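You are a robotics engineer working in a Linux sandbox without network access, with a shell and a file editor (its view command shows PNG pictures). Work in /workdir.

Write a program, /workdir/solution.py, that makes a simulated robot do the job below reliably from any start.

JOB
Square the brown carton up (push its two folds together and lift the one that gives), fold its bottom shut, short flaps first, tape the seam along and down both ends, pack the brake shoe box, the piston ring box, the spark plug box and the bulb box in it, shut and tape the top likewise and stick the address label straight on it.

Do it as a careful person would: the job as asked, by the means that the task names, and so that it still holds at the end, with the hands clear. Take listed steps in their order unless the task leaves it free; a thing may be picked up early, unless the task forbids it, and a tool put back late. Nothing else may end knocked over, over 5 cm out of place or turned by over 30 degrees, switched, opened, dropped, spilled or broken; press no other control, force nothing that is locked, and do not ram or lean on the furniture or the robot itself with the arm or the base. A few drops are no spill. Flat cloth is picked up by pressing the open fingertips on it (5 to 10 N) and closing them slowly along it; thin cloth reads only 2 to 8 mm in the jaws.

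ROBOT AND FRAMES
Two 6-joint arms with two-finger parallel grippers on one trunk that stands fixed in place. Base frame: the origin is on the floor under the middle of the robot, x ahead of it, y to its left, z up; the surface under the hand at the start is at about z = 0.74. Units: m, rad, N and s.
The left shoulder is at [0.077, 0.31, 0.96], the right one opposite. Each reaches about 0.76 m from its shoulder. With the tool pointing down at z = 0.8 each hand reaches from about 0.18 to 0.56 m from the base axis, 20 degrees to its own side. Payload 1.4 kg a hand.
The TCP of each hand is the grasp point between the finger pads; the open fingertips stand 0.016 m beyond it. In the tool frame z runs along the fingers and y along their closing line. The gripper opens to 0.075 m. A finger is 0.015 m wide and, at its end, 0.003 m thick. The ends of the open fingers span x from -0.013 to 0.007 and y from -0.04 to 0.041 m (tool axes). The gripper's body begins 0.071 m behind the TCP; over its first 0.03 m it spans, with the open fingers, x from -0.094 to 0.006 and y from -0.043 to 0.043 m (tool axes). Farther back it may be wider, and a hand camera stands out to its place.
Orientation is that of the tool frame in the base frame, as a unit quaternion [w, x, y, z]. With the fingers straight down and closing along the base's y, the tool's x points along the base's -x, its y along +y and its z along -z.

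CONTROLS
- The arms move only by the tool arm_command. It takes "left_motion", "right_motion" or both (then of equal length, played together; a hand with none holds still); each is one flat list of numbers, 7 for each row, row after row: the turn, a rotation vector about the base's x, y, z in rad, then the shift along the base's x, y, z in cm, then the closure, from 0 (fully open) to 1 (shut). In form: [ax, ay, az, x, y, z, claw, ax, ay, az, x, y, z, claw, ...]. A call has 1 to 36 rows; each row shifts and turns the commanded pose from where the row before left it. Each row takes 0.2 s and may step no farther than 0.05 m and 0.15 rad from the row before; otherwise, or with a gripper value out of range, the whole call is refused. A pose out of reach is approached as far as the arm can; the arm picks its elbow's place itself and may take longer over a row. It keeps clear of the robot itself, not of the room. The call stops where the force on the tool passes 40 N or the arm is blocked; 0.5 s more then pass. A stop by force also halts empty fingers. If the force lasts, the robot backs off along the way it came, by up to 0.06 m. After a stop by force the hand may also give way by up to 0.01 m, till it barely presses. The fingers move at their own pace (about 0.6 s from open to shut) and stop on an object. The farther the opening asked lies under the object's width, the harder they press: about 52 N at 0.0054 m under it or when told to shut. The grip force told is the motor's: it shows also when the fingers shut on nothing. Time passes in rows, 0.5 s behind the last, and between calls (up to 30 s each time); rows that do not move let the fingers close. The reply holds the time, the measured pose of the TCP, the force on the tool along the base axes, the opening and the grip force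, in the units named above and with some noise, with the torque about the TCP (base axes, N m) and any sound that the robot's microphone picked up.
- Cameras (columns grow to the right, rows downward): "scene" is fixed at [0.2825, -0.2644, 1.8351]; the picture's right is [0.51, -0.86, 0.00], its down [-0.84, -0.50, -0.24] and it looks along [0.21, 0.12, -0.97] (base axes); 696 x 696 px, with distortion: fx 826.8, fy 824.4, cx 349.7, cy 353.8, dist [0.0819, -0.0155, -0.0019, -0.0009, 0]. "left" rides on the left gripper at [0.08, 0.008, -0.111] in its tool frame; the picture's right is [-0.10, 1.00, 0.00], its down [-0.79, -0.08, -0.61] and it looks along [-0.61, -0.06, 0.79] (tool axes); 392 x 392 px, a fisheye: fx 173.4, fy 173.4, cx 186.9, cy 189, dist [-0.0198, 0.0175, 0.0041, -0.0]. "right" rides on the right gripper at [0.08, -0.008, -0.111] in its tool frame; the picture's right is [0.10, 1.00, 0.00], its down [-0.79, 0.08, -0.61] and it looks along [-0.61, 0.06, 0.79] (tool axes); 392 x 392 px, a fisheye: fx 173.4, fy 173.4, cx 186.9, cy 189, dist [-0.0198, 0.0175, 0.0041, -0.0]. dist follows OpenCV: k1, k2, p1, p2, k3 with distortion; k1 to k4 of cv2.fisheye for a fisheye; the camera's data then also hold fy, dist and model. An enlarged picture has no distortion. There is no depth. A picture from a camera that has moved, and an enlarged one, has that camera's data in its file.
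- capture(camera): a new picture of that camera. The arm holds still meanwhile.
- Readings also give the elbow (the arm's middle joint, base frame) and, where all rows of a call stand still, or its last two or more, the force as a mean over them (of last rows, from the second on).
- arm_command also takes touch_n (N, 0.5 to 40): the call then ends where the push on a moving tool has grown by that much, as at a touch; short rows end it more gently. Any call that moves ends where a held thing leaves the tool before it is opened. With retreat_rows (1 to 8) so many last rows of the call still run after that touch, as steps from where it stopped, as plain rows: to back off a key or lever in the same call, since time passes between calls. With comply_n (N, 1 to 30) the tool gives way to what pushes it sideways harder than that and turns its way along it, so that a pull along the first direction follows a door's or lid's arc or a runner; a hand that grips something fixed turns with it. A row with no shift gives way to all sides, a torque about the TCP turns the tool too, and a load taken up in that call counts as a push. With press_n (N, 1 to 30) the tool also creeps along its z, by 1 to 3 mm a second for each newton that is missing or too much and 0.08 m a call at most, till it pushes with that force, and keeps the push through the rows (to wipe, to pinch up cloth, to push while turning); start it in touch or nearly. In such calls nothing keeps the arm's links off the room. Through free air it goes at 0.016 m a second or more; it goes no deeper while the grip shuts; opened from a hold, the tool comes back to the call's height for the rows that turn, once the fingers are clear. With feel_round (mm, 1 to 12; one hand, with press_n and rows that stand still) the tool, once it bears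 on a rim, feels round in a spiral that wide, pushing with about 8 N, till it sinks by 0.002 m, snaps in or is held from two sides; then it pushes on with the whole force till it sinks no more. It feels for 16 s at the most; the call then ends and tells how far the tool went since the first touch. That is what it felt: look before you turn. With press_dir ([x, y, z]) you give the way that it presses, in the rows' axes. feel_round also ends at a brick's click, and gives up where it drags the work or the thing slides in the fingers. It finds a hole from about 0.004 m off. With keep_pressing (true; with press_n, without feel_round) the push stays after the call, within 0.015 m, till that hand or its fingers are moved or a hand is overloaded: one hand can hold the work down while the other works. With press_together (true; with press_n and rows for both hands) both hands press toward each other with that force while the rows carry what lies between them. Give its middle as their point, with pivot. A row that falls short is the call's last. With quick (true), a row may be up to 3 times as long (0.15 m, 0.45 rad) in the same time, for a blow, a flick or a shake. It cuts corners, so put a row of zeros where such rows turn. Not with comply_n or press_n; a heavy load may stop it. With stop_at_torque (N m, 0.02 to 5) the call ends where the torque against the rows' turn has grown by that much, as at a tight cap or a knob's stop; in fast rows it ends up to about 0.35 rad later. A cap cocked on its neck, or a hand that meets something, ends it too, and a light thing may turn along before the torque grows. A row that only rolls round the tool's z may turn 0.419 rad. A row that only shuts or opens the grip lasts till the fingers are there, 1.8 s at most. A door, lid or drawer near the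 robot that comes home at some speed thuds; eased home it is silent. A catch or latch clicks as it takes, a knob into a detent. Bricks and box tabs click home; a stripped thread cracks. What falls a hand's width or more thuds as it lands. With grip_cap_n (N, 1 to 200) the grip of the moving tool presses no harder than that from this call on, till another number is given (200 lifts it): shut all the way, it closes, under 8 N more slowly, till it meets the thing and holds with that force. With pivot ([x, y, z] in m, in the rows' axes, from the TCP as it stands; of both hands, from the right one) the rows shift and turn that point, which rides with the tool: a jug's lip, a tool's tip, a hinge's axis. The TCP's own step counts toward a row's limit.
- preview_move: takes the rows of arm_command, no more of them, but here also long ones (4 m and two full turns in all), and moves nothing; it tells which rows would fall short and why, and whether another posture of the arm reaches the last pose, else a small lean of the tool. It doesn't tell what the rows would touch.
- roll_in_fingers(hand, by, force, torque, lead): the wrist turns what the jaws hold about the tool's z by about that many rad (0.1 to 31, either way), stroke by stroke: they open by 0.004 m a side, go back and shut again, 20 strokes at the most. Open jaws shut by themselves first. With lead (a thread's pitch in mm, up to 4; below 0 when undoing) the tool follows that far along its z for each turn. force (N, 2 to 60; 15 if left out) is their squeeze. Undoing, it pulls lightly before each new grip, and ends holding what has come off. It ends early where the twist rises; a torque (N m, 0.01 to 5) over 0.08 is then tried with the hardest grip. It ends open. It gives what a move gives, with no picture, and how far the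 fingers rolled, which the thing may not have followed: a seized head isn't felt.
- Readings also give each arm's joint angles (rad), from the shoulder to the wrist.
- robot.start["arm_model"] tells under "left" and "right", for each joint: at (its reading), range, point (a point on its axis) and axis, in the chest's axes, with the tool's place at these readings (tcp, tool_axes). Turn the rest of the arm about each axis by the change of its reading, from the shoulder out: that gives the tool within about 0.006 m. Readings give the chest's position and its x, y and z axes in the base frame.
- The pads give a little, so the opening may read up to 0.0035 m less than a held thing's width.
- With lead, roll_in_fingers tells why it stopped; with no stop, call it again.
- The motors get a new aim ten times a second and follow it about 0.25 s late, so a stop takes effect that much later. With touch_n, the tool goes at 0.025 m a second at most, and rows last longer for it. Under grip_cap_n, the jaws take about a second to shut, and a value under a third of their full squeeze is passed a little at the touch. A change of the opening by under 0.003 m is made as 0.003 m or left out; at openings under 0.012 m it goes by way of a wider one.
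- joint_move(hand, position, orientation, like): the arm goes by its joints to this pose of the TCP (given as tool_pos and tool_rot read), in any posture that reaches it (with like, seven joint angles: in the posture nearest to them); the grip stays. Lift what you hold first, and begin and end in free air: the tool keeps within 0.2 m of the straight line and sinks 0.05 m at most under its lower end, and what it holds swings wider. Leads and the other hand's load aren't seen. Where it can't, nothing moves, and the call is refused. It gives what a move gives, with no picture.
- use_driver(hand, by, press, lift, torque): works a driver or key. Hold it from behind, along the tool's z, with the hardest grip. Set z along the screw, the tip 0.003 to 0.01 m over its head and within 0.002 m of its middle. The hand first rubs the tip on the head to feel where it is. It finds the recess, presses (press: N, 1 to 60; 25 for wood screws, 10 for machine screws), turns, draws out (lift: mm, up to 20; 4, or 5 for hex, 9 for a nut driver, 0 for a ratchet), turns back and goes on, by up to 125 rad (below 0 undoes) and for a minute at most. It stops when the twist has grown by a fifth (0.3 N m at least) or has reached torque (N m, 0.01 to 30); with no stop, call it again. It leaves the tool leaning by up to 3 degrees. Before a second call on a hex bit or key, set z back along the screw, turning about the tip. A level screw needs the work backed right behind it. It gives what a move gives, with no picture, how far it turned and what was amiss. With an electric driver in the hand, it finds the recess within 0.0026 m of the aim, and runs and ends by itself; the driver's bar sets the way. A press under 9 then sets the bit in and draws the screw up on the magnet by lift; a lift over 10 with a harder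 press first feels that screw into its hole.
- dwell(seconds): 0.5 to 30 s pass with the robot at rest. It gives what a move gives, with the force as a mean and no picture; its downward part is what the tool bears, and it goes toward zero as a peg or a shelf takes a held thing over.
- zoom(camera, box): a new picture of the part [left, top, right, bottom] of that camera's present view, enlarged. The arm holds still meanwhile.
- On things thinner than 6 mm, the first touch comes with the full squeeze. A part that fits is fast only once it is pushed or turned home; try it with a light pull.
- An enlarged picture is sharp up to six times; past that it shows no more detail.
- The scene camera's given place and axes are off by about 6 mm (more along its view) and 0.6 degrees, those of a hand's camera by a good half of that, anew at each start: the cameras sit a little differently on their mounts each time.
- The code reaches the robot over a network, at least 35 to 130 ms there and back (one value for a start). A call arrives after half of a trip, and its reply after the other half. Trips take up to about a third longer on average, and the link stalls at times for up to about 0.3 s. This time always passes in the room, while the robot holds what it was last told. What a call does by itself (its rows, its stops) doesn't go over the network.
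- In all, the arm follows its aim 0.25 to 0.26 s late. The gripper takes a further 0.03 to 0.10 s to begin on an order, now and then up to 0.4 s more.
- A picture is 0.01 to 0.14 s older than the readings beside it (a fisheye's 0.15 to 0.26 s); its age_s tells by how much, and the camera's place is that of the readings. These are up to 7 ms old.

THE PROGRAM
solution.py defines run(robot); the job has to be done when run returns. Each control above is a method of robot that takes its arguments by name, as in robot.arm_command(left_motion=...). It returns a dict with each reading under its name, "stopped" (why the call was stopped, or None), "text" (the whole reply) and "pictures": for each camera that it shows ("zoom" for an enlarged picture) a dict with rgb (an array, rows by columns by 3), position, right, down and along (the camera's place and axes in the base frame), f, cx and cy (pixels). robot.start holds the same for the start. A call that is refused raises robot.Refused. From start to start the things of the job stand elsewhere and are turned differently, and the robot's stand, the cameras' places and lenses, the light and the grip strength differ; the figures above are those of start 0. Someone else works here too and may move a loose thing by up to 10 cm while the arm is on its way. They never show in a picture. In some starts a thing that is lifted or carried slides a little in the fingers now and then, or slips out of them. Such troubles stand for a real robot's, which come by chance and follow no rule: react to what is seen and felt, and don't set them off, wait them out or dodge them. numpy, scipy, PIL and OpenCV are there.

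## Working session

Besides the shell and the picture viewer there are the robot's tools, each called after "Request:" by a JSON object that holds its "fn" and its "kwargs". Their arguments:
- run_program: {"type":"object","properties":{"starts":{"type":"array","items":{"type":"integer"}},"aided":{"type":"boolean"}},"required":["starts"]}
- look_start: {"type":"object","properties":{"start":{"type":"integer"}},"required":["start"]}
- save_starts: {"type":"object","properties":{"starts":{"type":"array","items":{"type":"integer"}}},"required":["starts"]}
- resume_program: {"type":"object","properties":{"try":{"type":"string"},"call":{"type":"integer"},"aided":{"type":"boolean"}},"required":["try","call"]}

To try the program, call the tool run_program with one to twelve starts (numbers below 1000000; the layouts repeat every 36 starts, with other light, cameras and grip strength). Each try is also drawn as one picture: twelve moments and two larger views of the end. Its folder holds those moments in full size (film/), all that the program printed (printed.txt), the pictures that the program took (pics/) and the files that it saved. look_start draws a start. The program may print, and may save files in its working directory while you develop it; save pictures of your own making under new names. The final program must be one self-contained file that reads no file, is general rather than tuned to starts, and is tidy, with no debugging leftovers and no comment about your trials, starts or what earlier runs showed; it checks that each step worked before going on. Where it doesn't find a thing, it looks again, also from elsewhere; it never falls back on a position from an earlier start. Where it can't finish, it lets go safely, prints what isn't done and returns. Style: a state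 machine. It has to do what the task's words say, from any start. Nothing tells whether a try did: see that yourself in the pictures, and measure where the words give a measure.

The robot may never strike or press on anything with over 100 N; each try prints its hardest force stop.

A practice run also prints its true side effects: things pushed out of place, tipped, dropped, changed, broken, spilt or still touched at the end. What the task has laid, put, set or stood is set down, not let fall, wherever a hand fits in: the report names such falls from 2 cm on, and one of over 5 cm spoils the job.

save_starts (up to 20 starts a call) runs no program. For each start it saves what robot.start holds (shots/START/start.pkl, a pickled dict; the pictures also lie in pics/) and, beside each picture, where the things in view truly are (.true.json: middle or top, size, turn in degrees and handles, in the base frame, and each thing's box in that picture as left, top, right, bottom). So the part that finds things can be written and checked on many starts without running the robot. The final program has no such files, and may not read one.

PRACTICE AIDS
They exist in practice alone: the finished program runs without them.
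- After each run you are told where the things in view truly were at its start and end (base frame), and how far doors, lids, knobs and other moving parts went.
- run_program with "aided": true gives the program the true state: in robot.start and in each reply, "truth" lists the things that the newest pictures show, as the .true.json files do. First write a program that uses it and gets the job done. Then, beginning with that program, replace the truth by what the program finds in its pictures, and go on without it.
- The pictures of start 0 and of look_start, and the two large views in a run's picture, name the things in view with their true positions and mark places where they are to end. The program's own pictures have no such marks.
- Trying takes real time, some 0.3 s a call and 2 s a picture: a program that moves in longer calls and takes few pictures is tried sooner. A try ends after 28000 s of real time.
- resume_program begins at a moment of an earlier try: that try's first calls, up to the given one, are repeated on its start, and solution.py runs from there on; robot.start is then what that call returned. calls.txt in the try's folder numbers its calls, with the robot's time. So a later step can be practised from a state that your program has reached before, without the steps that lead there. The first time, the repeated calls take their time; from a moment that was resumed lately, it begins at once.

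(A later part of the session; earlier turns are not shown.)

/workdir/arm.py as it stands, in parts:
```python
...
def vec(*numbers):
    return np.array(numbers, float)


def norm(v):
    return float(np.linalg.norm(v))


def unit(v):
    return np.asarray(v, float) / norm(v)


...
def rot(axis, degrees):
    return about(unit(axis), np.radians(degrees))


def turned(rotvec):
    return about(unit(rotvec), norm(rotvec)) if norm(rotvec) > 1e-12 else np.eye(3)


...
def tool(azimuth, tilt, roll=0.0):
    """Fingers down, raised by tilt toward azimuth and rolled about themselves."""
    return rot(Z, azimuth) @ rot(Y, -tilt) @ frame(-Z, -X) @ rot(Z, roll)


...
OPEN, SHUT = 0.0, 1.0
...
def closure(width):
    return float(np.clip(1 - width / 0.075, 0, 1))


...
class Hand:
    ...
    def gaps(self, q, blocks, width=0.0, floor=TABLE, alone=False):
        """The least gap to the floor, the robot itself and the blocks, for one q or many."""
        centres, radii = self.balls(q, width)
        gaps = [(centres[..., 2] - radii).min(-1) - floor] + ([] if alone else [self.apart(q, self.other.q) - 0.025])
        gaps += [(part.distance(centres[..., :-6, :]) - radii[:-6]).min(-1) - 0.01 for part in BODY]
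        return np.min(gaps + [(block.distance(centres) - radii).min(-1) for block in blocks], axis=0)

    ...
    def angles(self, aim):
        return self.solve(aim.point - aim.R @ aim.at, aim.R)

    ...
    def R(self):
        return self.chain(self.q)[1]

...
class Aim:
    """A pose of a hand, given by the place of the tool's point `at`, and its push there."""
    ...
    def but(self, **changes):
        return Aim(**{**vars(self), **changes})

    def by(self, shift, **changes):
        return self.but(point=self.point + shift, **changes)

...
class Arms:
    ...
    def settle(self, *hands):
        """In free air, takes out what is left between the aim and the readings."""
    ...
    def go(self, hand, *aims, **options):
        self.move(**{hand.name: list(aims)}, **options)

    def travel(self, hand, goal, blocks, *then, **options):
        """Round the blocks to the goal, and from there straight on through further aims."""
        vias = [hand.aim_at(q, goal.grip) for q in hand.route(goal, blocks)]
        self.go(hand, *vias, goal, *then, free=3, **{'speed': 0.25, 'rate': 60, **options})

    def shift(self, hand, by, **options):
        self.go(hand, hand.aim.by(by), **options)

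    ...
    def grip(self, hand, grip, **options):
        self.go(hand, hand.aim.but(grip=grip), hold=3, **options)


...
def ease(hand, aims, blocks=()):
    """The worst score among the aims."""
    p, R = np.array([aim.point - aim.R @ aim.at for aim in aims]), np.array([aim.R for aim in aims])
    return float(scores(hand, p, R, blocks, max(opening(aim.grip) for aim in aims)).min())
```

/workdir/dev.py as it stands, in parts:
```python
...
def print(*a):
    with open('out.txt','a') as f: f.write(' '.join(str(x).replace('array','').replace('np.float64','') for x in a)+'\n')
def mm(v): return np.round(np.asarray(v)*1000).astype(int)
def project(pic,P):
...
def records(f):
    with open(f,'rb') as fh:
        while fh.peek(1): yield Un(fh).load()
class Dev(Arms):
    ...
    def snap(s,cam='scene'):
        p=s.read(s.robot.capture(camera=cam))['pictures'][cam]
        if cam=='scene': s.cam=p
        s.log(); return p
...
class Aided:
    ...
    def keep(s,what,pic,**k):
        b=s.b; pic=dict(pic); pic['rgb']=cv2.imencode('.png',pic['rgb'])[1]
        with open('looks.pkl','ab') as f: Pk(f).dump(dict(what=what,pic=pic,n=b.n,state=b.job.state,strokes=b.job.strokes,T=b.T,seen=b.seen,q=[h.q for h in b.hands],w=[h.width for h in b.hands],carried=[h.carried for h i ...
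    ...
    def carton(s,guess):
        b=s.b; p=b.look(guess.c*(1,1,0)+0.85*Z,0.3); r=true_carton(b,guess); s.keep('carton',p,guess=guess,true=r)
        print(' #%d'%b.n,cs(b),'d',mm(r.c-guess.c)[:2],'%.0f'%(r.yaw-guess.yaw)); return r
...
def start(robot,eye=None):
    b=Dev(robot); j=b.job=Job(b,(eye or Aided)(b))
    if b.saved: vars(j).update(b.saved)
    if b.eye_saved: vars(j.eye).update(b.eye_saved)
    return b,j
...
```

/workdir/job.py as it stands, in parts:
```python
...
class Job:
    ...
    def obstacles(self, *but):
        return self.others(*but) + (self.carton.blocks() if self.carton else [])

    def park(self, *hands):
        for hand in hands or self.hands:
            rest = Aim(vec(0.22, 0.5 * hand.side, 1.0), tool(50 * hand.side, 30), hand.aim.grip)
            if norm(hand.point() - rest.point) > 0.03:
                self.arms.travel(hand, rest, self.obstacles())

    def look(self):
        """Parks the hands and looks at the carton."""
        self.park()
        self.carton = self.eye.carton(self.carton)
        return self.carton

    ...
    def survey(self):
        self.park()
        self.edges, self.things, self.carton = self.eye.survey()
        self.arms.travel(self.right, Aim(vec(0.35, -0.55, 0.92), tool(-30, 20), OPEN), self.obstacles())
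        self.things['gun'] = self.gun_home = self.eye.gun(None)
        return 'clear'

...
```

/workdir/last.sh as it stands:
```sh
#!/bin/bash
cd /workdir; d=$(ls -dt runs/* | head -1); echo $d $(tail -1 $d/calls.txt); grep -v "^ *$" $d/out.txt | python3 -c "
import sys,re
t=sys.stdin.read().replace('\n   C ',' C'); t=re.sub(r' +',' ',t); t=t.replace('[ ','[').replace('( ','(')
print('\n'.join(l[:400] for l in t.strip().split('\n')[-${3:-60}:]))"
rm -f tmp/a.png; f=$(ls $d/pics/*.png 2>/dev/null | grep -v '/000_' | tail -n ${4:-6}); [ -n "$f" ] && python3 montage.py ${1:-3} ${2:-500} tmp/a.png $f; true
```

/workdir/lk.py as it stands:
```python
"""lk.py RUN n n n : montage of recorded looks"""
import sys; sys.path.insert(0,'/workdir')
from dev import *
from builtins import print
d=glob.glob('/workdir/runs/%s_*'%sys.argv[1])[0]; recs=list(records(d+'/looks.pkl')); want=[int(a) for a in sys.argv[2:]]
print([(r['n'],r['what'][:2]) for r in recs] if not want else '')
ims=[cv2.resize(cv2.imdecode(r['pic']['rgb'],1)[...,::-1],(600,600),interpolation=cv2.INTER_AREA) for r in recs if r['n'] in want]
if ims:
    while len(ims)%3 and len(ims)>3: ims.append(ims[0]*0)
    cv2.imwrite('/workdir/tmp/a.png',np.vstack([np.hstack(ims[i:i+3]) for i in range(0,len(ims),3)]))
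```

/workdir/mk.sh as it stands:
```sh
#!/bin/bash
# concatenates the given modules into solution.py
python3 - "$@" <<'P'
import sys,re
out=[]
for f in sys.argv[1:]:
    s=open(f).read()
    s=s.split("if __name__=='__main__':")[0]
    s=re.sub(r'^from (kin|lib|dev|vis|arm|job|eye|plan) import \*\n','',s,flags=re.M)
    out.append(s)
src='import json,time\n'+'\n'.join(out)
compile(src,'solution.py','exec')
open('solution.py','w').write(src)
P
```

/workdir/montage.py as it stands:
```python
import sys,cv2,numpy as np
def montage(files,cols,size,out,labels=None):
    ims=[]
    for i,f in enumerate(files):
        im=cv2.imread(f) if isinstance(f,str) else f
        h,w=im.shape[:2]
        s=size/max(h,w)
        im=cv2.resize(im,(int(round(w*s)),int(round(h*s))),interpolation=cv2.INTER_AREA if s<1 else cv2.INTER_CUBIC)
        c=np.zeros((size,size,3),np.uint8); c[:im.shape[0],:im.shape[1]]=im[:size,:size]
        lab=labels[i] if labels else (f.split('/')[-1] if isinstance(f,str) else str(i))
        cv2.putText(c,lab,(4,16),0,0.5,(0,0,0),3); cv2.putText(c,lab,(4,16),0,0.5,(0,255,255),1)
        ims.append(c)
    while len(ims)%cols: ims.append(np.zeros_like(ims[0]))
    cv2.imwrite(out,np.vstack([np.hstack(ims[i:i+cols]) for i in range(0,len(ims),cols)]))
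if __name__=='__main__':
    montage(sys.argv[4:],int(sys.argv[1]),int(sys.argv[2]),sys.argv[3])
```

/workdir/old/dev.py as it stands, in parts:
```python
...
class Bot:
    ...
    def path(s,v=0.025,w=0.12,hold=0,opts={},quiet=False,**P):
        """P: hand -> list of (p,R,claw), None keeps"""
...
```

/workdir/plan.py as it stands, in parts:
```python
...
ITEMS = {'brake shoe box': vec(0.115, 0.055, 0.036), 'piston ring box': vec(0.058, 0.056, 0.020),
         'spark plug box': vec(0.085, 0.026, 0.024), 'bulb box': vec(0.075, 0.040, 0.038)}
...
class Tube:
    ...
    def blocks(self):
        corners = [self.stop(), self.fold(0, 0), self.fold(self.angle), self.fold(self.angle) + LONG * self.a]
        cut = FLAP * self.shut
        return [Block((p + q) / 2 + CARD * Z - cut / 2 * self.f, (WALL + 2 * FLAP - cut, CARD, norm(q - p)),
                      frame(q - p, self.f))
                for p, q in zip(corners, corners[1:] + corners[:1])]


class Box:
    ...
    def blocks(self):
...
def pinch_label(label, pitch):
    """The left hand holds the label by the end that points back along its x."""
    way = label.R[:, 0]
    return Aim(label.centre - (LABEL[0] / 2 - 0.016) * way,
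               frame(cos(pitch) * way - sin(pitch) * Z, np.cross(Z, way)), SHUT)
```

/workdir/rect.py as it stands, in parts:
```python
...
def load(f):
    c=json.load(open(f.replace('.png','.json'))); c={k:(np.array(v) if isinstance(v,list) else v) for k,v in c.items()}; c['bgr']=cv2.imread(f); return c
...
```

```bash
cd /workdir; ./last.sh 3 500 90 3 | grep -v heard..rip
```

```text
runs/079_start20 479 1076.1 s zoom
resumed 078_start20 320 short_flaps dt 0.00 d 0.002
== short_flaps #320 t729
 #336 C [393 -71 792] y192 p180 lt=61 rt=68? d [2 0] -1
== long_flaps #336 t769
 #360 C [394 -69 792] y191 p180 bt=90 ft=89 lt=90 rt=90 d [0 2] -0
== tape #360 t827
 #368 C [394 -69 792] y191 p180 bt=90 ft=89 lt=90 rt=90 d [0 0] -0
 #375 heard: snap, rip
 rips 5 early -0.012 roller [-170 11 -10] lean -57 side -3 1
 rips 8 early -0.006 roller [36 13 48] lean -38 side -5 1
 #393 heard: snap
 #403 C [395 -70 792] y191 p180 bt=90? ft=90? lt=90 rt=90? d [1 0] -0
== turn #403 t904
 #413 C [383 -118 792] y121 p180 bt=90 ft=90? lt=89 rt=89? d [-2 -8] -0
 #423 C [377 -119 792] y40 p180 bt=90 ft=90? lt=89? rt=89 d [-8 -9] 4
 #433 C [387 -82 792] y23 p180 bt=90? ft=90? lt=89? rt=89 d [2 -7] 4
== tape #433 t992
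 #444 C [388 -82 792] y23 p180 bt=90 ft=90 lt=90 rt=90 d [0 0] -0
 #451 heard: snap, rip
 rips 5 early -0.013 roller [-171 12 -6] lean -56 side -3 2
 rips 7 early -0.006 roller [34 16 51] lean -38 side -6 1
 #469 heard: snap
 #479 C [387 -83 792] y23 p180 bt=90? ft=90? lt=90? rt=90 d [0 0] 0
== end label #479
```

```bash
cd /workdir; python3 - <<'P'
import cv2,numpy as np
a=cv2.imread('runs/079_start20/film.png'); print(a.shape)
import glob
print(sorted(glob.glob('runs/079_start20/pics/*'))[-4:])
P
python3 lk.py 079 479; ls runs/00[1-6]*/pics | head -60
```

```text
(1000, 1280, 3)
['runs/079_start20/pics/510_zoom.json', 'runs/079_start20/pics/510_zoom.png', 'runs/079_start20/pics/546_zoom.json', 'runs/079_start20/pics/546_zoom.png']

runs/003_start7/pics:
000_left.json
000_left.png
000_right.json
000_right.png
000_scene.json
000_scene.png
001_zoom.json
001_zoom.png
002_zoom.json
002_zoom.png
003_zoom.json
003_zoom.png
004_zoom.json
004_zoom.png
005_zoom.json
005_zoom.png
006_zoom.json
006_zoom.png
007_zoom.json
007_zoom.png
008_zoom.json
008_zoom.png

runs/004_start7/pics:
000_left.json
000_left.png
000_right.json
000_right.png
000_scene.json
000_scene.png

runs/005_start7/pics:
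000_left.json
000_left.png
000_right.json
000_right.png
000_scene.json
000_scene.png
029_right.json
029_right.png
030_zoom.json
030_zoom.png

runs/006_start7/pics:
000_left.json
000_left.png
000_right.json
000_right.png
000_scene.json
000_scene.png
002_zoom.json
002_zoom.png
004_zoom.json
004_zoom.png
007_zoom.json
007_zoom.png
009_zoom.json
009_zoom.png
010_right.json
```

View /workdir/tmp/a.png

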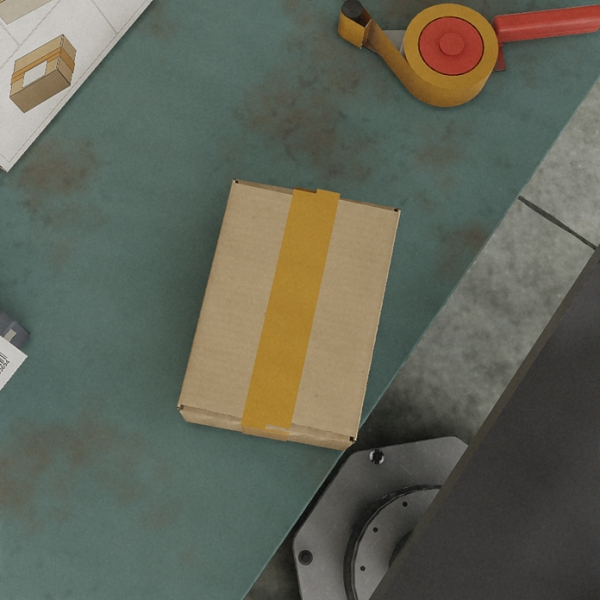

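```bash
cd /workdir; python3 montage.py 4 400 tmp/a.png runs/003_start7/pics/00[1-8]_zoom.png
```

```text
(no output)
```

View /workdir/tmp/a.png

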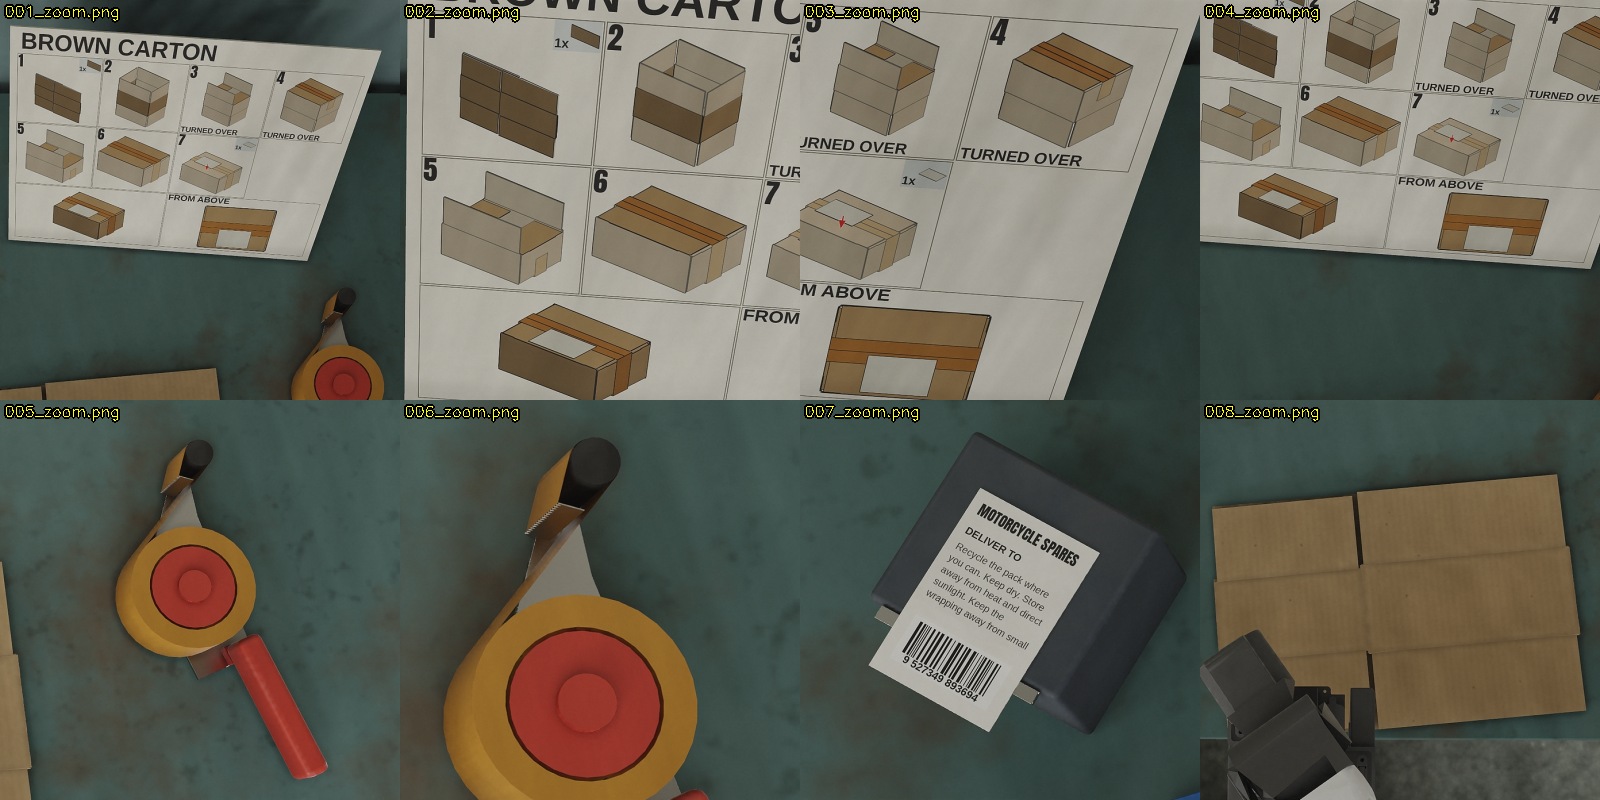

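```bash
cd /workdir; cat > exp.py <<'P'
def ls(b):
    t=b.T['address label']; return 'label %s y%.1f %s'%(mm(t['centre']),t['yaw'],mm(t['size']))+('' if 'address label' in b.seen else '(old)')
def run(robot):
    b,j=start(robot); L,R=b.hands; b.quiet=False; b.watch=ls
    print(b.T['address label'])
    lab=j.things['label']; way=lab.R[:,0]
    aim=pinch_label(lab,10).but(grip=closure(0.024))
    print(ease(L,[aim,aim.by(-0.05*way)],j.carton.blocks()),np.degrees(L.angles(aim)))
    b.travel(L,aim.by(-0.05*way),j.obstacles()); b.settle(L); b.snap('left')
    b.go(L,aim,speed=0.04); b.settle(L); b.snap('left'); b.look(lab.centre,0.12)
    b.grip(L,SHUT,grip_cap_n=200); b.snap('left')
    for d in (0.01*Z-0.005*way,0.015*Z-0.01*way,0.02*Z-0.02*way,0.03*Z-0.03*way):
        b.shift(L,d,speed=0.03)
    b.snap('left'); b.look(lab.centre,0.12)
P
./mk.sh arm.py plan.py job.py dev.py exp.py
```

```text
(no output)
```

Request:
{"fn": "resume_program", "kwargs": {"try": "079_start20", "call": 479, "aided": true}}

```text
start 20: the program ran to its end; ended at 1095 s after 15 calls; force stops 0; side effects: none; picture: runs/080_start20/film.png
truly, at the start (base frame, m): brown carton middle [0.45, -0.165, 0.742], turned -90.0 degrees; brake shoe box middle [0.313, 0.063, 0.758], turned -77.0 degrees; brown carton inside top [0.405, -0.165, 0.828], turned -90.0 degrees; piston ring box middle [0.407, 0.212, 0.75], turned 168.0 degrees; spark plug box middle [0.509, 0.239, 0.752], turned 155.0 degrees; bulb box middle [0.638, -0.043, 0.759], turned 2.0 degrees; address label middle [0.635, 0.15, 0.815], turned -90.0 degrees; brown carton front bottom flap middle [0.356, -0.165, 0.742], turned to 0.0 degrees (shut 90.0, open 0.0); brown carton left bottom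 flap middle [0.36, -0.13, 0.749], turned to 0.0 degrees (shut 90.0, open 0.0); brown carton left wall middle [0.45, -0.13, 0.749], turned to 2.0 degrees (shut 90.0, open 0.0); brown carton back bottom flap middle [0.356, -0.335, 0.752], turned to 0.0 degrees (shut 90.0, open 0.0); brown carton back wall middle [0.45, -0.335, 0.752], turned to 178.0 degrees (shut 90.0, open 0.0); brown carton left top flap middle [0.54, -0.13, 0.749], turned to 0.0 degrees (shut 90.0, open 0.0); brown carton front top flap middle [0.544, -0.165, 0.742], turned to 0.0 degrees (shut 90.0, open 0.0); brown carton back top flap middle [0.544, -0.335, 0.752], turned to 0.0 degrees (shut 90.0, open 0.0); label feeder middle [0.661, 0.15, 0.777], turned -90.0 degrees
truly, at the end (base frame, m): brown carton middle [0.464, -0.05, 0.792], turned -66.0 degrees; address label middle [0.635, 0.15, 0.815], turned -90.0 degrees; label feeder middle [0.661, 0.15, 0.777], turned -90.0 degrees; brown carton left top flap middle [0.355, -0.016, 0.839], turned to 90.0 degrees (shut 90.0, open 0.0); brown carton left wall middle [0.336, 0.023, 0.792], turned to 87.9 degrees (shut 90.0, open 0.0); brown carton front top flap middle [0.424, -0.068, 0.843], turned to 90.0 degrees (shut 90.0, open 0.0); brown carton left bottom flap middle [0.355, -0.016, 0.745], turned to 89.7 degrees (shut 90.0, open 0.0); brown carton back top flap middle [0.347, -0.109, 0.843], turned to 90.3 degrees (shut 90.0, open 0.0); brown carton right top flap middle [0.416, -0.161, 0.839], turned to 90.0 degrees (shut 90.0, open 0.0); red tape gun middle [0.4, -0.479, 0.769], turned 43.0 degrees; brown carton back wall middle [0.308, -0.126, 0.792], turned to 92.1 degrees (shut 90.0, open 0.0); brown carton right wall middle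 [0.435, -0.2, 0.792], turned to 87.9 degrees (shut 90.0, open 0.0)
truly, parts that move: brown carton front bottom flap turns from 90 (shut) to 0 (open) degrees: 0 at the start, 0 to 90 on the way, 90 at the end; brown carton left bottom flap turns from 90 (shut) to 0 (open) degrees: 0 at the start, 0 to 89.7 on the way, 89.7 at the end; brown carton left wall turns from 90 (shut) to 0 (open) degrees: 2 at the start, 2 to 88 on the way, 87.9 at the end; brown carton back bottom flap turns from 90 (shut) to 0 (open) degrees: 0 at the start, 0 to 90 on the way, 90 at the end; brown carton back wall turns from 90 (shut) to 0 (open) degrees: 178 at the start, 92 to 178 on the way, 92.1 at the end; brown carton left top flap turns from 90 (shut) to 0 (open) degrees: 0 at the start, 0 to 104.5 on the way, 90 at the end; brown carton front top flap turns from 90 (shut) to 0 (open) degrees: 0 at the start, -5.5 to 90.3 on the way, 90 at the end; brown carton back top flap turns from 90 (shut) to 0 (open) degrees: 0 at the start, -1.1 to 90.3 on the way, 90.3 at the end
```

```bash
cd /workdir; ./last.sh 3 500 90 6
```

```text
runs/080_start20 494 1094.5 s zoom
resumed 079_start20 479 label dt -0.10 d 0.010
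{'name': 'address label', 'centre': [0.635, 0.15, 0.815], 'size': [0.076, 0.114, 0.0], 'yaw': -90.0, 'tilt': 0, 'foot_top_z': [0.814, 0.816]}
-0.27268324339222433 [28.442 58.379 115.504 -72.543 117.972 -84.627]
#480 l[543 149 804] e[-1 -1 -11] F[1 -1 2] w23.6 label [635 150 815] y-90.0 [76 114 0]
#481 l[546 150 825] e[2 0 10] F[2 0 3] w23.6 label [635 150 815] y-90.0 [76 114 0]
#483 l[598 150 832] e[4 0 17] F[-2 0 3] w23.6 label [635 150 815] y-90.0 [76 114 0]
#484 l[594 150 818] e[0 0 3] F[0 0 4] w23.2 label [635 150 815] y-90.0 [76 114 0]
#487 l[592 152 811] e[-2 2 -4] F[1 -1 2] label [635 150 815] y-90.0 [76 114 0]
#489 l[585 152 813] e[-4 2 -12] F[1 0 -4] label [635 150 815] y-90.0 [76 114 0]
#490 l[576 153 829] e[-3 3 -11] F[3 -1 -4] label [635 150 815] y-90.0 [76 114 0]
#491 l[558 153 850] e[-1 3 -10] F[3 0 -4] label [635 150 815] y-90.0 [76 114 0]
#492 l[527 153 881] e[-2 3 -9] F[3 0 -4] label [635 150 815] y-90.0 [76 114 0]
```

View /workdir/tmp/a.png

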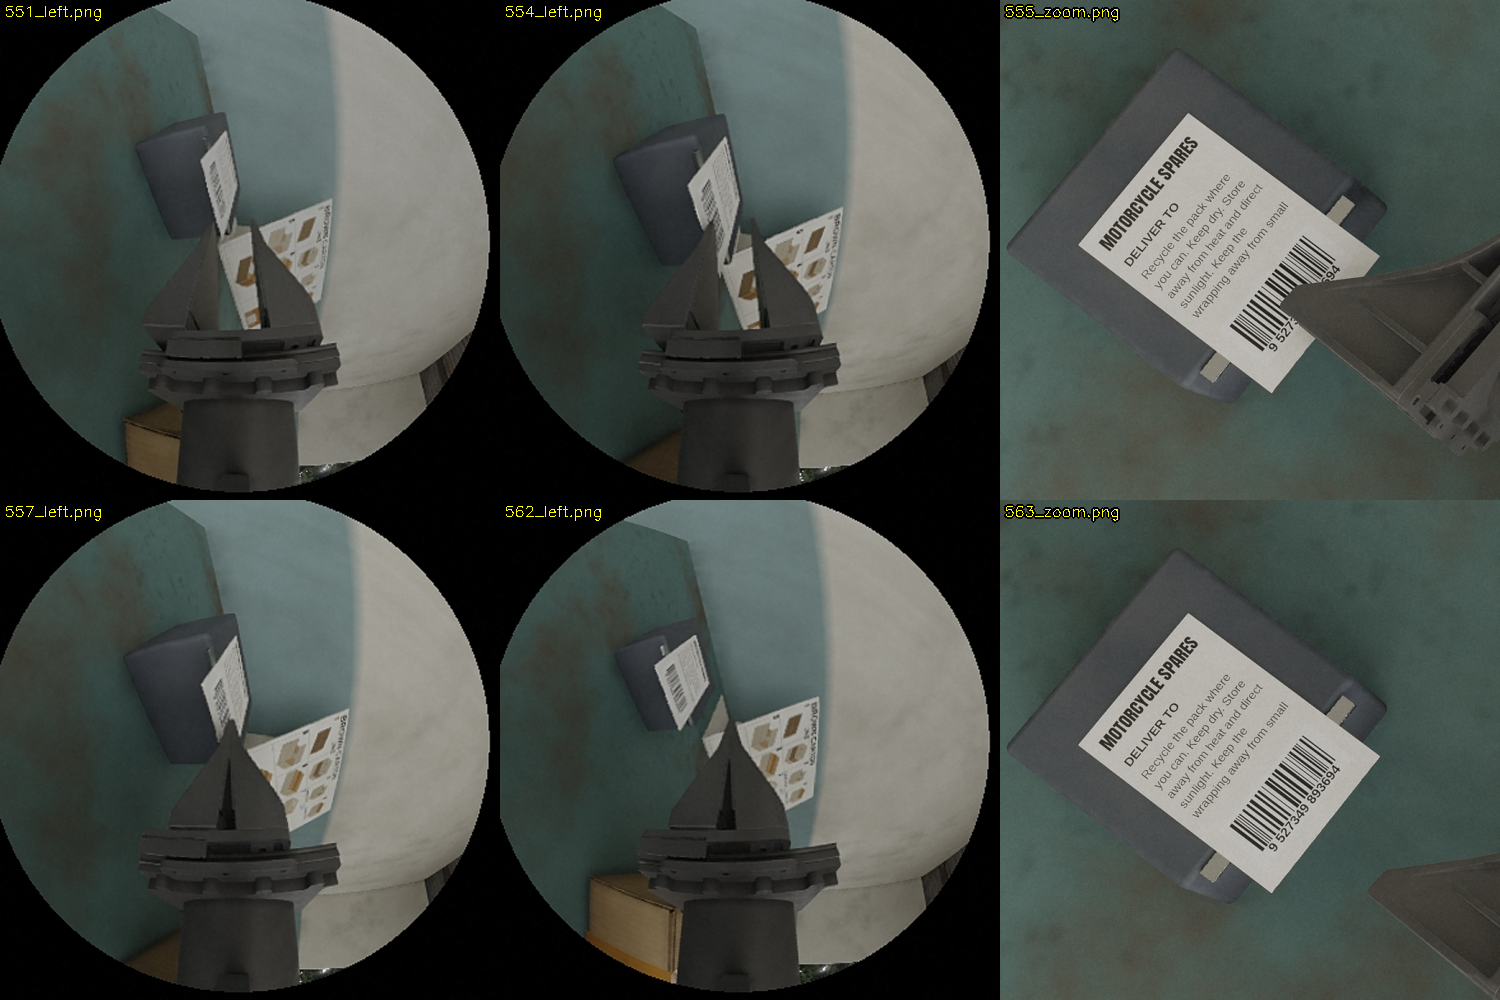

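```bash
cd /workdir; ls shots/20 shots/20/pics; cat shots/20/pics/*left.json; echo; python3 -c "
import json,glob
t=json.load(open(glob.glob('shots/20/pics/*left.true.json')[0]))
print(type(t)); 
for x in (t if isinstance(t,list) else t['things'])[:30]: print(x)
" | cut -c1-330; ls runs/080*/pics | head -20
```

```text
shots/20:
pics
start.pkl

shots/20/pics:
000_left.json
000_left.png
000_left.true.json
000_right.json
000_right.png
000_right.true.json
000_scene.json
000_scene.png
000_scene.true.json
{"position": [0.242, 0.1013, 1.0641], "right": [0.1062, 0.9943, 0.01], "down": [0.7795, -0.0895, 0.6199], "along": [0.6173, -0.058, -0.7846], "f": 173.4, "cx": 186.9, "cy": 189.0, "fy": 173.4, "dist": [-0.0198, 0.0175, 0.0041, -0.0], "model": "fisheye", "age_s": 0.236}
<class 'dict'>
{'name': 'brown carton', 'centre': [0.45, -0.165, 0.742], 'size': [0.24, 0.101, 0.004], 'yaw': -90.0, 'tilt': 0, 'foot_top_z': [0.74, 0.743]}
{'name': 'brake shoe box', 'centre': [0.313, 0.063, 0.758], 'size': [0.115, 0.055, 0.036], 'yaw': -77.0, 'tilt': 0, 'foot_top_z': [0.74, 0.776], 'box': [134, 88, 212, 144]}
{'name': 'brown carton inside', 'top': [0.405, -0.165, 0.828], 'size': [0.228, 0.158], 'yaw': -90.0}
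{'name': 'piston ring box', 'centre': [0.407, 0.212, 0.75], 'size': [0.058, 0.056, 0.02], 'yaw': 168.0, 'tilt': 0, 'foot_top_z': [0.74, 0.76], 'box': [238, 133, 274, 166]}
{'name': 'spark plug box', 'centre': [0.509, 0.239, 0.752], 'size': [0.085, 0.026, 0.024], 'yaw': 155.0, 'tilt': 0, 'foot_top_z': [0.74, 0.764], 'box': [252, 168, 279, 203]}
{'name': 'bulb box', 'centre': [0.638, -0.043, 0.759], 'size': [0.075, 0.04, 0.038], 'yaw': 2.0, 'tilt': 0, 'foot_top_z': [0.74, 0.778], 'box': [152, 220, 175, 246]}
{'name': 'address label', 'centre': [0.635, 0.15, 0.815], 'size': [0.076, 0.114, 0.0], 'yaw': -90.0, 'tilt': 0, 'foot_top_z': [0.814, 0.816], 'box': [216, 231, 236, 255]}
{'name': 'brown carton front bottom flap', 'centre': [0.356, -0.165, 0.742], 'handles': [[0.321, -0.126, 0.742]], 'moves': 'turns', 'axis': [0.0, 1.0, 0.0], 'pivot': [0.399, -0.165, 0.742], 'now': 0.0, 'shut_open': [90.0, 0.0], 'box': [47, 125, 136, 176]}
{'name': 'brown carton left bottom flap', 'centre': [0.36, -0.13, 0.749], 'handles': [[0.325, -0.157, 0.75]], 'moves': 'turns', 'axis': [0.0, -1.0, 0.03], 'pivot': [0.403, -0.13, 0.749], 'now': 0.0, 'shut_open': [90.0, 0.0], 'box': [61, 127, 135, 178]}
{'name': 'brown carton left wall', 'centre': [0.45, -0.13, 0.749], 'moves': 'turns', 'axis': [-1.0, 0.0, 0.0], 'pivot': [0.45, -0.215, 0.75], 'now': 2.0, 'shut_open': [90.0, 0.0], 'box': [78, 163, 149, 205]}
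{'name': 'brown carton back bottom flap', 'centre': [0.356, -0.335, 0.752], 'handles': [[0.321, -0.374, 0.752]], 'moves': 'turns', 'axis': [0.0, -1.0, 0.0], 'pivot': [0.399, -0.335, 0.752], 'now': 0.0, 'shut_open': [90.0, 0.0], 'box': [18, 145, 79, 187]}
{'name': 'brown carton back wall', 'centre': [0.45, -0.335, 0.752], 'moves': 'turns', 'axis': [-1.0, 0.0, 0.0], 'pivot': [0.45, -0.455, 0.75], 'now': 178.0, 'shut_open': [90.0, 0.0], 'box': [32, 174, 95, 213]}
{'name': 'brown carton left top flap', 'centre': [0.54, -0.13, 0.749], 'handles': [[0.575, -0.13, 0.749]], 'moves': 'turns', 'axis': [0.0, 1.0, -0.03], 'pivot': [0.497, -0.13, 0.749], 'now': 0.0, 'shut_open': [90.0, 0.0], 'box': [95, 195, 157, 221]}
{'name': 'brown carton front top flap', 'centre': [0.544, -0.165, 0.742], 'handles': [[0.579, -0.165, 0.742]], 'moves': 'turns', 'axis': [0.0, -1.0, 0.0], 'pivot': [0.501, -0.165, 0.742], 'now': 0.0, 'shut_open': [90.0, 0.0]}
{'name': 'brown carton back top flap', 'centre': [0.544, -0.335, 0.752], 'handles': [[0.578, -0.335, 0.752]], 'moves': 'turns', 'axis': [0.0, 1.0, 0.0], 'pivot': [0.501, -0.335, 0.752], 'now': 0.0, 'shut_open': [90.0, 0.0], 'box': [49, 202, 103, 230]}
{'name': 'label feeder', 'centre': [0.661, 0.15, 0.777], 'size': [0.12, 0.118, 0.075], 'yaw': -90.0, 'tilt': 0, 'foot_top_z': [0.74, 0.815], 'box': [207, 217, 236, 257]}
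548_zoom.json
548_zoom.png
551_left.json
551_left.png
554_left.json
554_left.png
555_zoom.json
555_zoom.png
557_left.json
557_left.png
562_left.json
562_left.png
563_zoom.json
563_zoom.png
```

```bash
cd /workdir; cat > tmp/camerr.py <<'P'
import sys; sys.path.insert(0,'/workdir')
from dev import *
from builtins import print
import json
from scipy.optimize import least_squares
def corners(t):
    s=np.array(t['size']); return np.array(t['centre'])+(np.array(list(product((-.5,.5),repeat=3)))*s)@rot(Z,t['yaw']).T
def movecam(c,x):
    R=turned(x[3:6]); c=dict(c); c['position']=np.array(c['position'])+x[:3]
    for k in ('right','down','along'): c[k]=R@np.array(c[k])
    return c
def fitcam(c,things,W=392):
    ts=[t for t in things if 'box' in t and (t['name'] in ITEMS or t['name'] in('address label','label feeder')) and min(t['box'][:2])>3 and max(t['box'][2:])<W-3]
    if len(ts)<3: return None
    def res(x):
        k=movecam(c,x); r=[]
        for t in ts:
            uv=project(k,corners(t)); r+=list(np.r_[uv.min(0),uv.max(0)]-t['box'])
        return np.r_[r,x[:3]/0.02,x[3:]/0.1]
    s=least_squares(res,np.zeros(6),loss='soft_l1'); return s.x,np.sqrt(np.mean(res(0*s.x)[:-6]**2)),np.median(abs(s.fun[:-6])),len(ts)
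if __name__=='__main__':
  for n in range(0,36,2):
    for h in ('left','right'):
        c=json.load(open('shots/%d/pics/000_%s.json'%(n,h))); t=json.load(open('shots/%d/pics/000_%s.true.json'%(n,h)))['things']
        r=fitcam(c,t)
        if r: print(n,h,mm(r[0][:3]),np.round(np.degrees(r[0][3:]),1),'%.1f %.1f %d'%r[1:])
P
python3 tmp/camerr.py
```

```text
0 left [ 5 -5  2] [-0.1  0.6  0.6] 1.3 0.5 3
0 right [10 -2  4] [-0.6  3.4 -2.3] 7.5 0.5 5
2 left [-14  -7  -8] [ 1.8 -3.7  0.6] 8.2 0.3 4
2 right [ 2  4 -3] [ 0.9 -0.8 -2.7] 5.8 0.2 3
4 left [11  1  3] [-3.6  1.2  1.7] 7.2 0.9 5
4 right [ 4  3 -9] [-2.2  0.6 -0.8] 5.7 0.3 4
6 left [-20   5  20] [ 0.8 -3.8  2.7] 11.8 0.8 6
6 right [ -4  -2 -18] [ 2.6 -2.2 -0.2] 5.5 0.6 6
8 left [-12  -3 -12] [ 3.4 -3.  -3.3] 6.5 0.6 4
8 right [ -7  17 -12] [-3.3  0.1  0.6] 8.4 1.2 5
10 left [-7 -9 -9] [1.3 0.4 1.3] 5.1 0.5 5
10 right [-17   1  -6] [ 0.4 -1.6  0.3] 4.2 1.5 4
14 left [-7  0  2] [-1.7 -0.5 -2.5] 7.4 0.5 4
14 right [ 16 -13  58] [-5.6  4.3  1.9] 6.8 1.0 4
16 left [-1  0  0] [ 0.8 -0.8 -4. ] 5.7 0.3 4
16 right [-3  7 -3] [-1.3  2.5 -0.1] 6.5 0.7 5
18 left [10  7 -4] [-0.5  2.6 -0.6] 3.8 0.3 3
18 right [  5   4 -10] [ 0.2 -1.8 -1. ] 4.7 0.5 4
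20 left [ -5  11 -11] [-2.8 -1.5 -4.2] 7.1 0.7 6
20 right [-15  14  -7] [-1.2 -4.1  0.9] 6.2 0.8 6
22 left [-5 -6  8] [-1.6  1.8  1.9] 3.8 1.4 5
22 right [-10  -2 -17] [ 0.9 -5.6  2.5] 5.8 0.5 4
24 left [ -7   7 -11] [ 0.6 -3.   0.7] 4.5 0.3 4
24 right [3 5 6] [-0.4 -1.4  0.1] 3.6 0.6 3
26 left [ 16  -3 -10] [-0.5  3.8  0.3] 4.4 0.3 5
26 right [-14  -2  -9] [ 1.  -2.6  1.8] 3.8 1.0 4
28 left [-4 -4  7] [ 1.8  2.1 -1.9] 7.3 0.9 4
28 right [-36   9 -35] [ 2.8 -7.1 -2.7] 8.7 1.0 5
30 left [12  5  0] [-0.2  0.5 -1.2] 2.1 0.7 4
30 right [-21   7  -4] [ 0.8 -3.6 -2.7] 5.9 0.5 5
32 left [-19  -9  -9] [ 0.8 -4.2  3.8] 10.9 1.3 5
32 right [-18   8 -17] [ 1.5 -1.3  0.2] 5.7 0.6 5
34 left [-10  16 -11] [-3.4 -2.9 -0.6] 4.2 0.7 6
34 right [-23  11   8] [ 0.7  0.3 -3.6] 3.5 0.9 6
```

```bash
cd /workdir; cat > tmp/camerr2.py <<'P'
from camerr import *
def tcperr(c,x,side):
    A=np.column_stack([c['right'],c['down'],c['along']]); B=np.column_stack([unit([-.1*side,1,0]),unit([-.79,-.08*side,-.61]),unit([-.61,-.06*side,.79])])
    R=A@B.T; r=-R@vec(.08,.008*side,-.111); return x[:3]+np.cross(x[3:],r),R
E=[]
for n in range(36):
    for h,sd in (('left',1),('right',-1)):
        c=json.load(open('shots/%d/pics/000_%s.json'%(n,h))); t=json.load(open('shots/%d/pics/000_%s.true.json'%(n,h)))['things']
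        r=fitcam(c,t)
        if r and r[3]>=5 and r[2]<0.8: E.append(np.r_[tcperr(c,r[0],sd)[0]*1000,np.degrees(r[0][3:])])
E=np.array(E); print(len(E),E.mean(0),E.std(0)); print(np.round(E[:14],1))
for f in sorted(glob.glob('runs/0[5-7]*/looks.pkl')):
    for r in records(f):
        if r['what'] in('item','gun'):
            c=r['pic']; th=[r['T'][n] for n in r['seen']]; k=fitcam(c,th); sd=1 if r.get('hand')=='left' else -1
            if k and k[3]>=3:
                e,R=tcperr(c,k[0],sd); print(f[5:8],r['n'],sd,np.round(np.degrees(r['q'][sd<0])),mm(e),np.round(np.degrees(k[0][3:]),1),np.round(np.degrees(R.T@k[0][3:]),1),'%.1f %d'%k[2:])
P
cd tmp; cd ..; PYTHONPATH=tmp python3 tmp/camerr2.py
```

```text
Traceback (most recent call last):
  File "/workdir/tmp/camerr2.py", line 1, in <module>
    from camerr import *
  File "/workdir/tmp/camerr.py", line 2, in <module>
    from dev import *
  File "/workdir/dev.py", line 2, in <module>
    import pickle,glob,os,sys,io,cv2
ModuleNotFoundError: No module named 'cv2'
```

```bash
cd /workdir; echo $PYTHONPATH; python3 tmp/camerr2.py
```

```text
19 [-3.451  4.062 -6.402  0.265  0.029 -0.503] [7.271 8.857 8.769 2.018 2.336 2.641]
[[  3.5  -6.3  -0.4  -0.6   3.4  -2.3]
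 [  0.8  12.3   4.1   2.9   4.    2.9]
 [ -6.  -13.3  -3.6   1.5  -3.4   4.5]
 [  6.2  -7.6  -3.6  -2.4   1.5   0. ]
 [  0.6   3.1 -14.    2.6  -2.2  -0.2]
 [ -7.9  -4.9 -10.2   1.3   0.4   1.3]
 [ -2.7   4.1   9.7  -1.    0.3   2.6]
 [ -7.8   4.6  -6.3  -1.3   2.5  -0.1]
 [ -9.4  19.5 -11.    1.9   2.5  -0.2]
 [  6.8  -2.8  -0.6  -0.5  -0.8  -2.1]
 [ -2.8  -0.6  -8.3  -2.8  -1.5  -4.2]
 [  1.1  11.1 -15.3   0.5   0.7  -1.9]
 [-18.7  20.8 -28.3   4.7  -0.9  -7.8]
 [ -1.8   9.7  -1.5   0.6  -0.1   0.8]]
```

```bash
cd /workdir; cat > exp.py <<'P'
def run(robot):
    b,j=start(robot); e=j.eye; j.park(); j.edges,j.things,j.carton=e.survey()
    c=b.cam
    for P in ((0.45,0.2,0.74),(0.45,-0.3,0.74)): e.keep('table',b.look(vec(*P),0.36))
    rng=np.random.default_rng(1)
    for h in b.hands:
        aims=[]
        while len(aims)<16:
            a=Aim(vec(rng.uniform(0.3,0.56),h.side*rng.uniform(-0.1,0.35),rng.uniform(0.85,0.98)),tool(rng.uniform(-90,90),rng.uniform(0,70),rng.uniform(-110,110)),0.5)
            if ease(h,[a],j.obstacles())>0.9 and h.gaps(h.angles(a),j.obstacles(),0.04)>0.04 and (a.R@[-.61,0,.79])[2]<-0.3: aims.append(a)
        while aims:
            a=min(aims,key=lambda a:norm(h.angles(a)-h.q)); aims.remove(a)
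            b.travel(h,a,j.obstacles()); e.keep('posture',b.snap(h.name),hand=h.name,sense=h.sense,joints=b.last[h.name+'_joint angles'])
        j.park(h)
    pickle.dump(robot.start['arm_model'],open('model.pkl','wb'))
P
./mk.sh arm.py plan.py job.py dev.py exp.py
```

```text
(no output)
```

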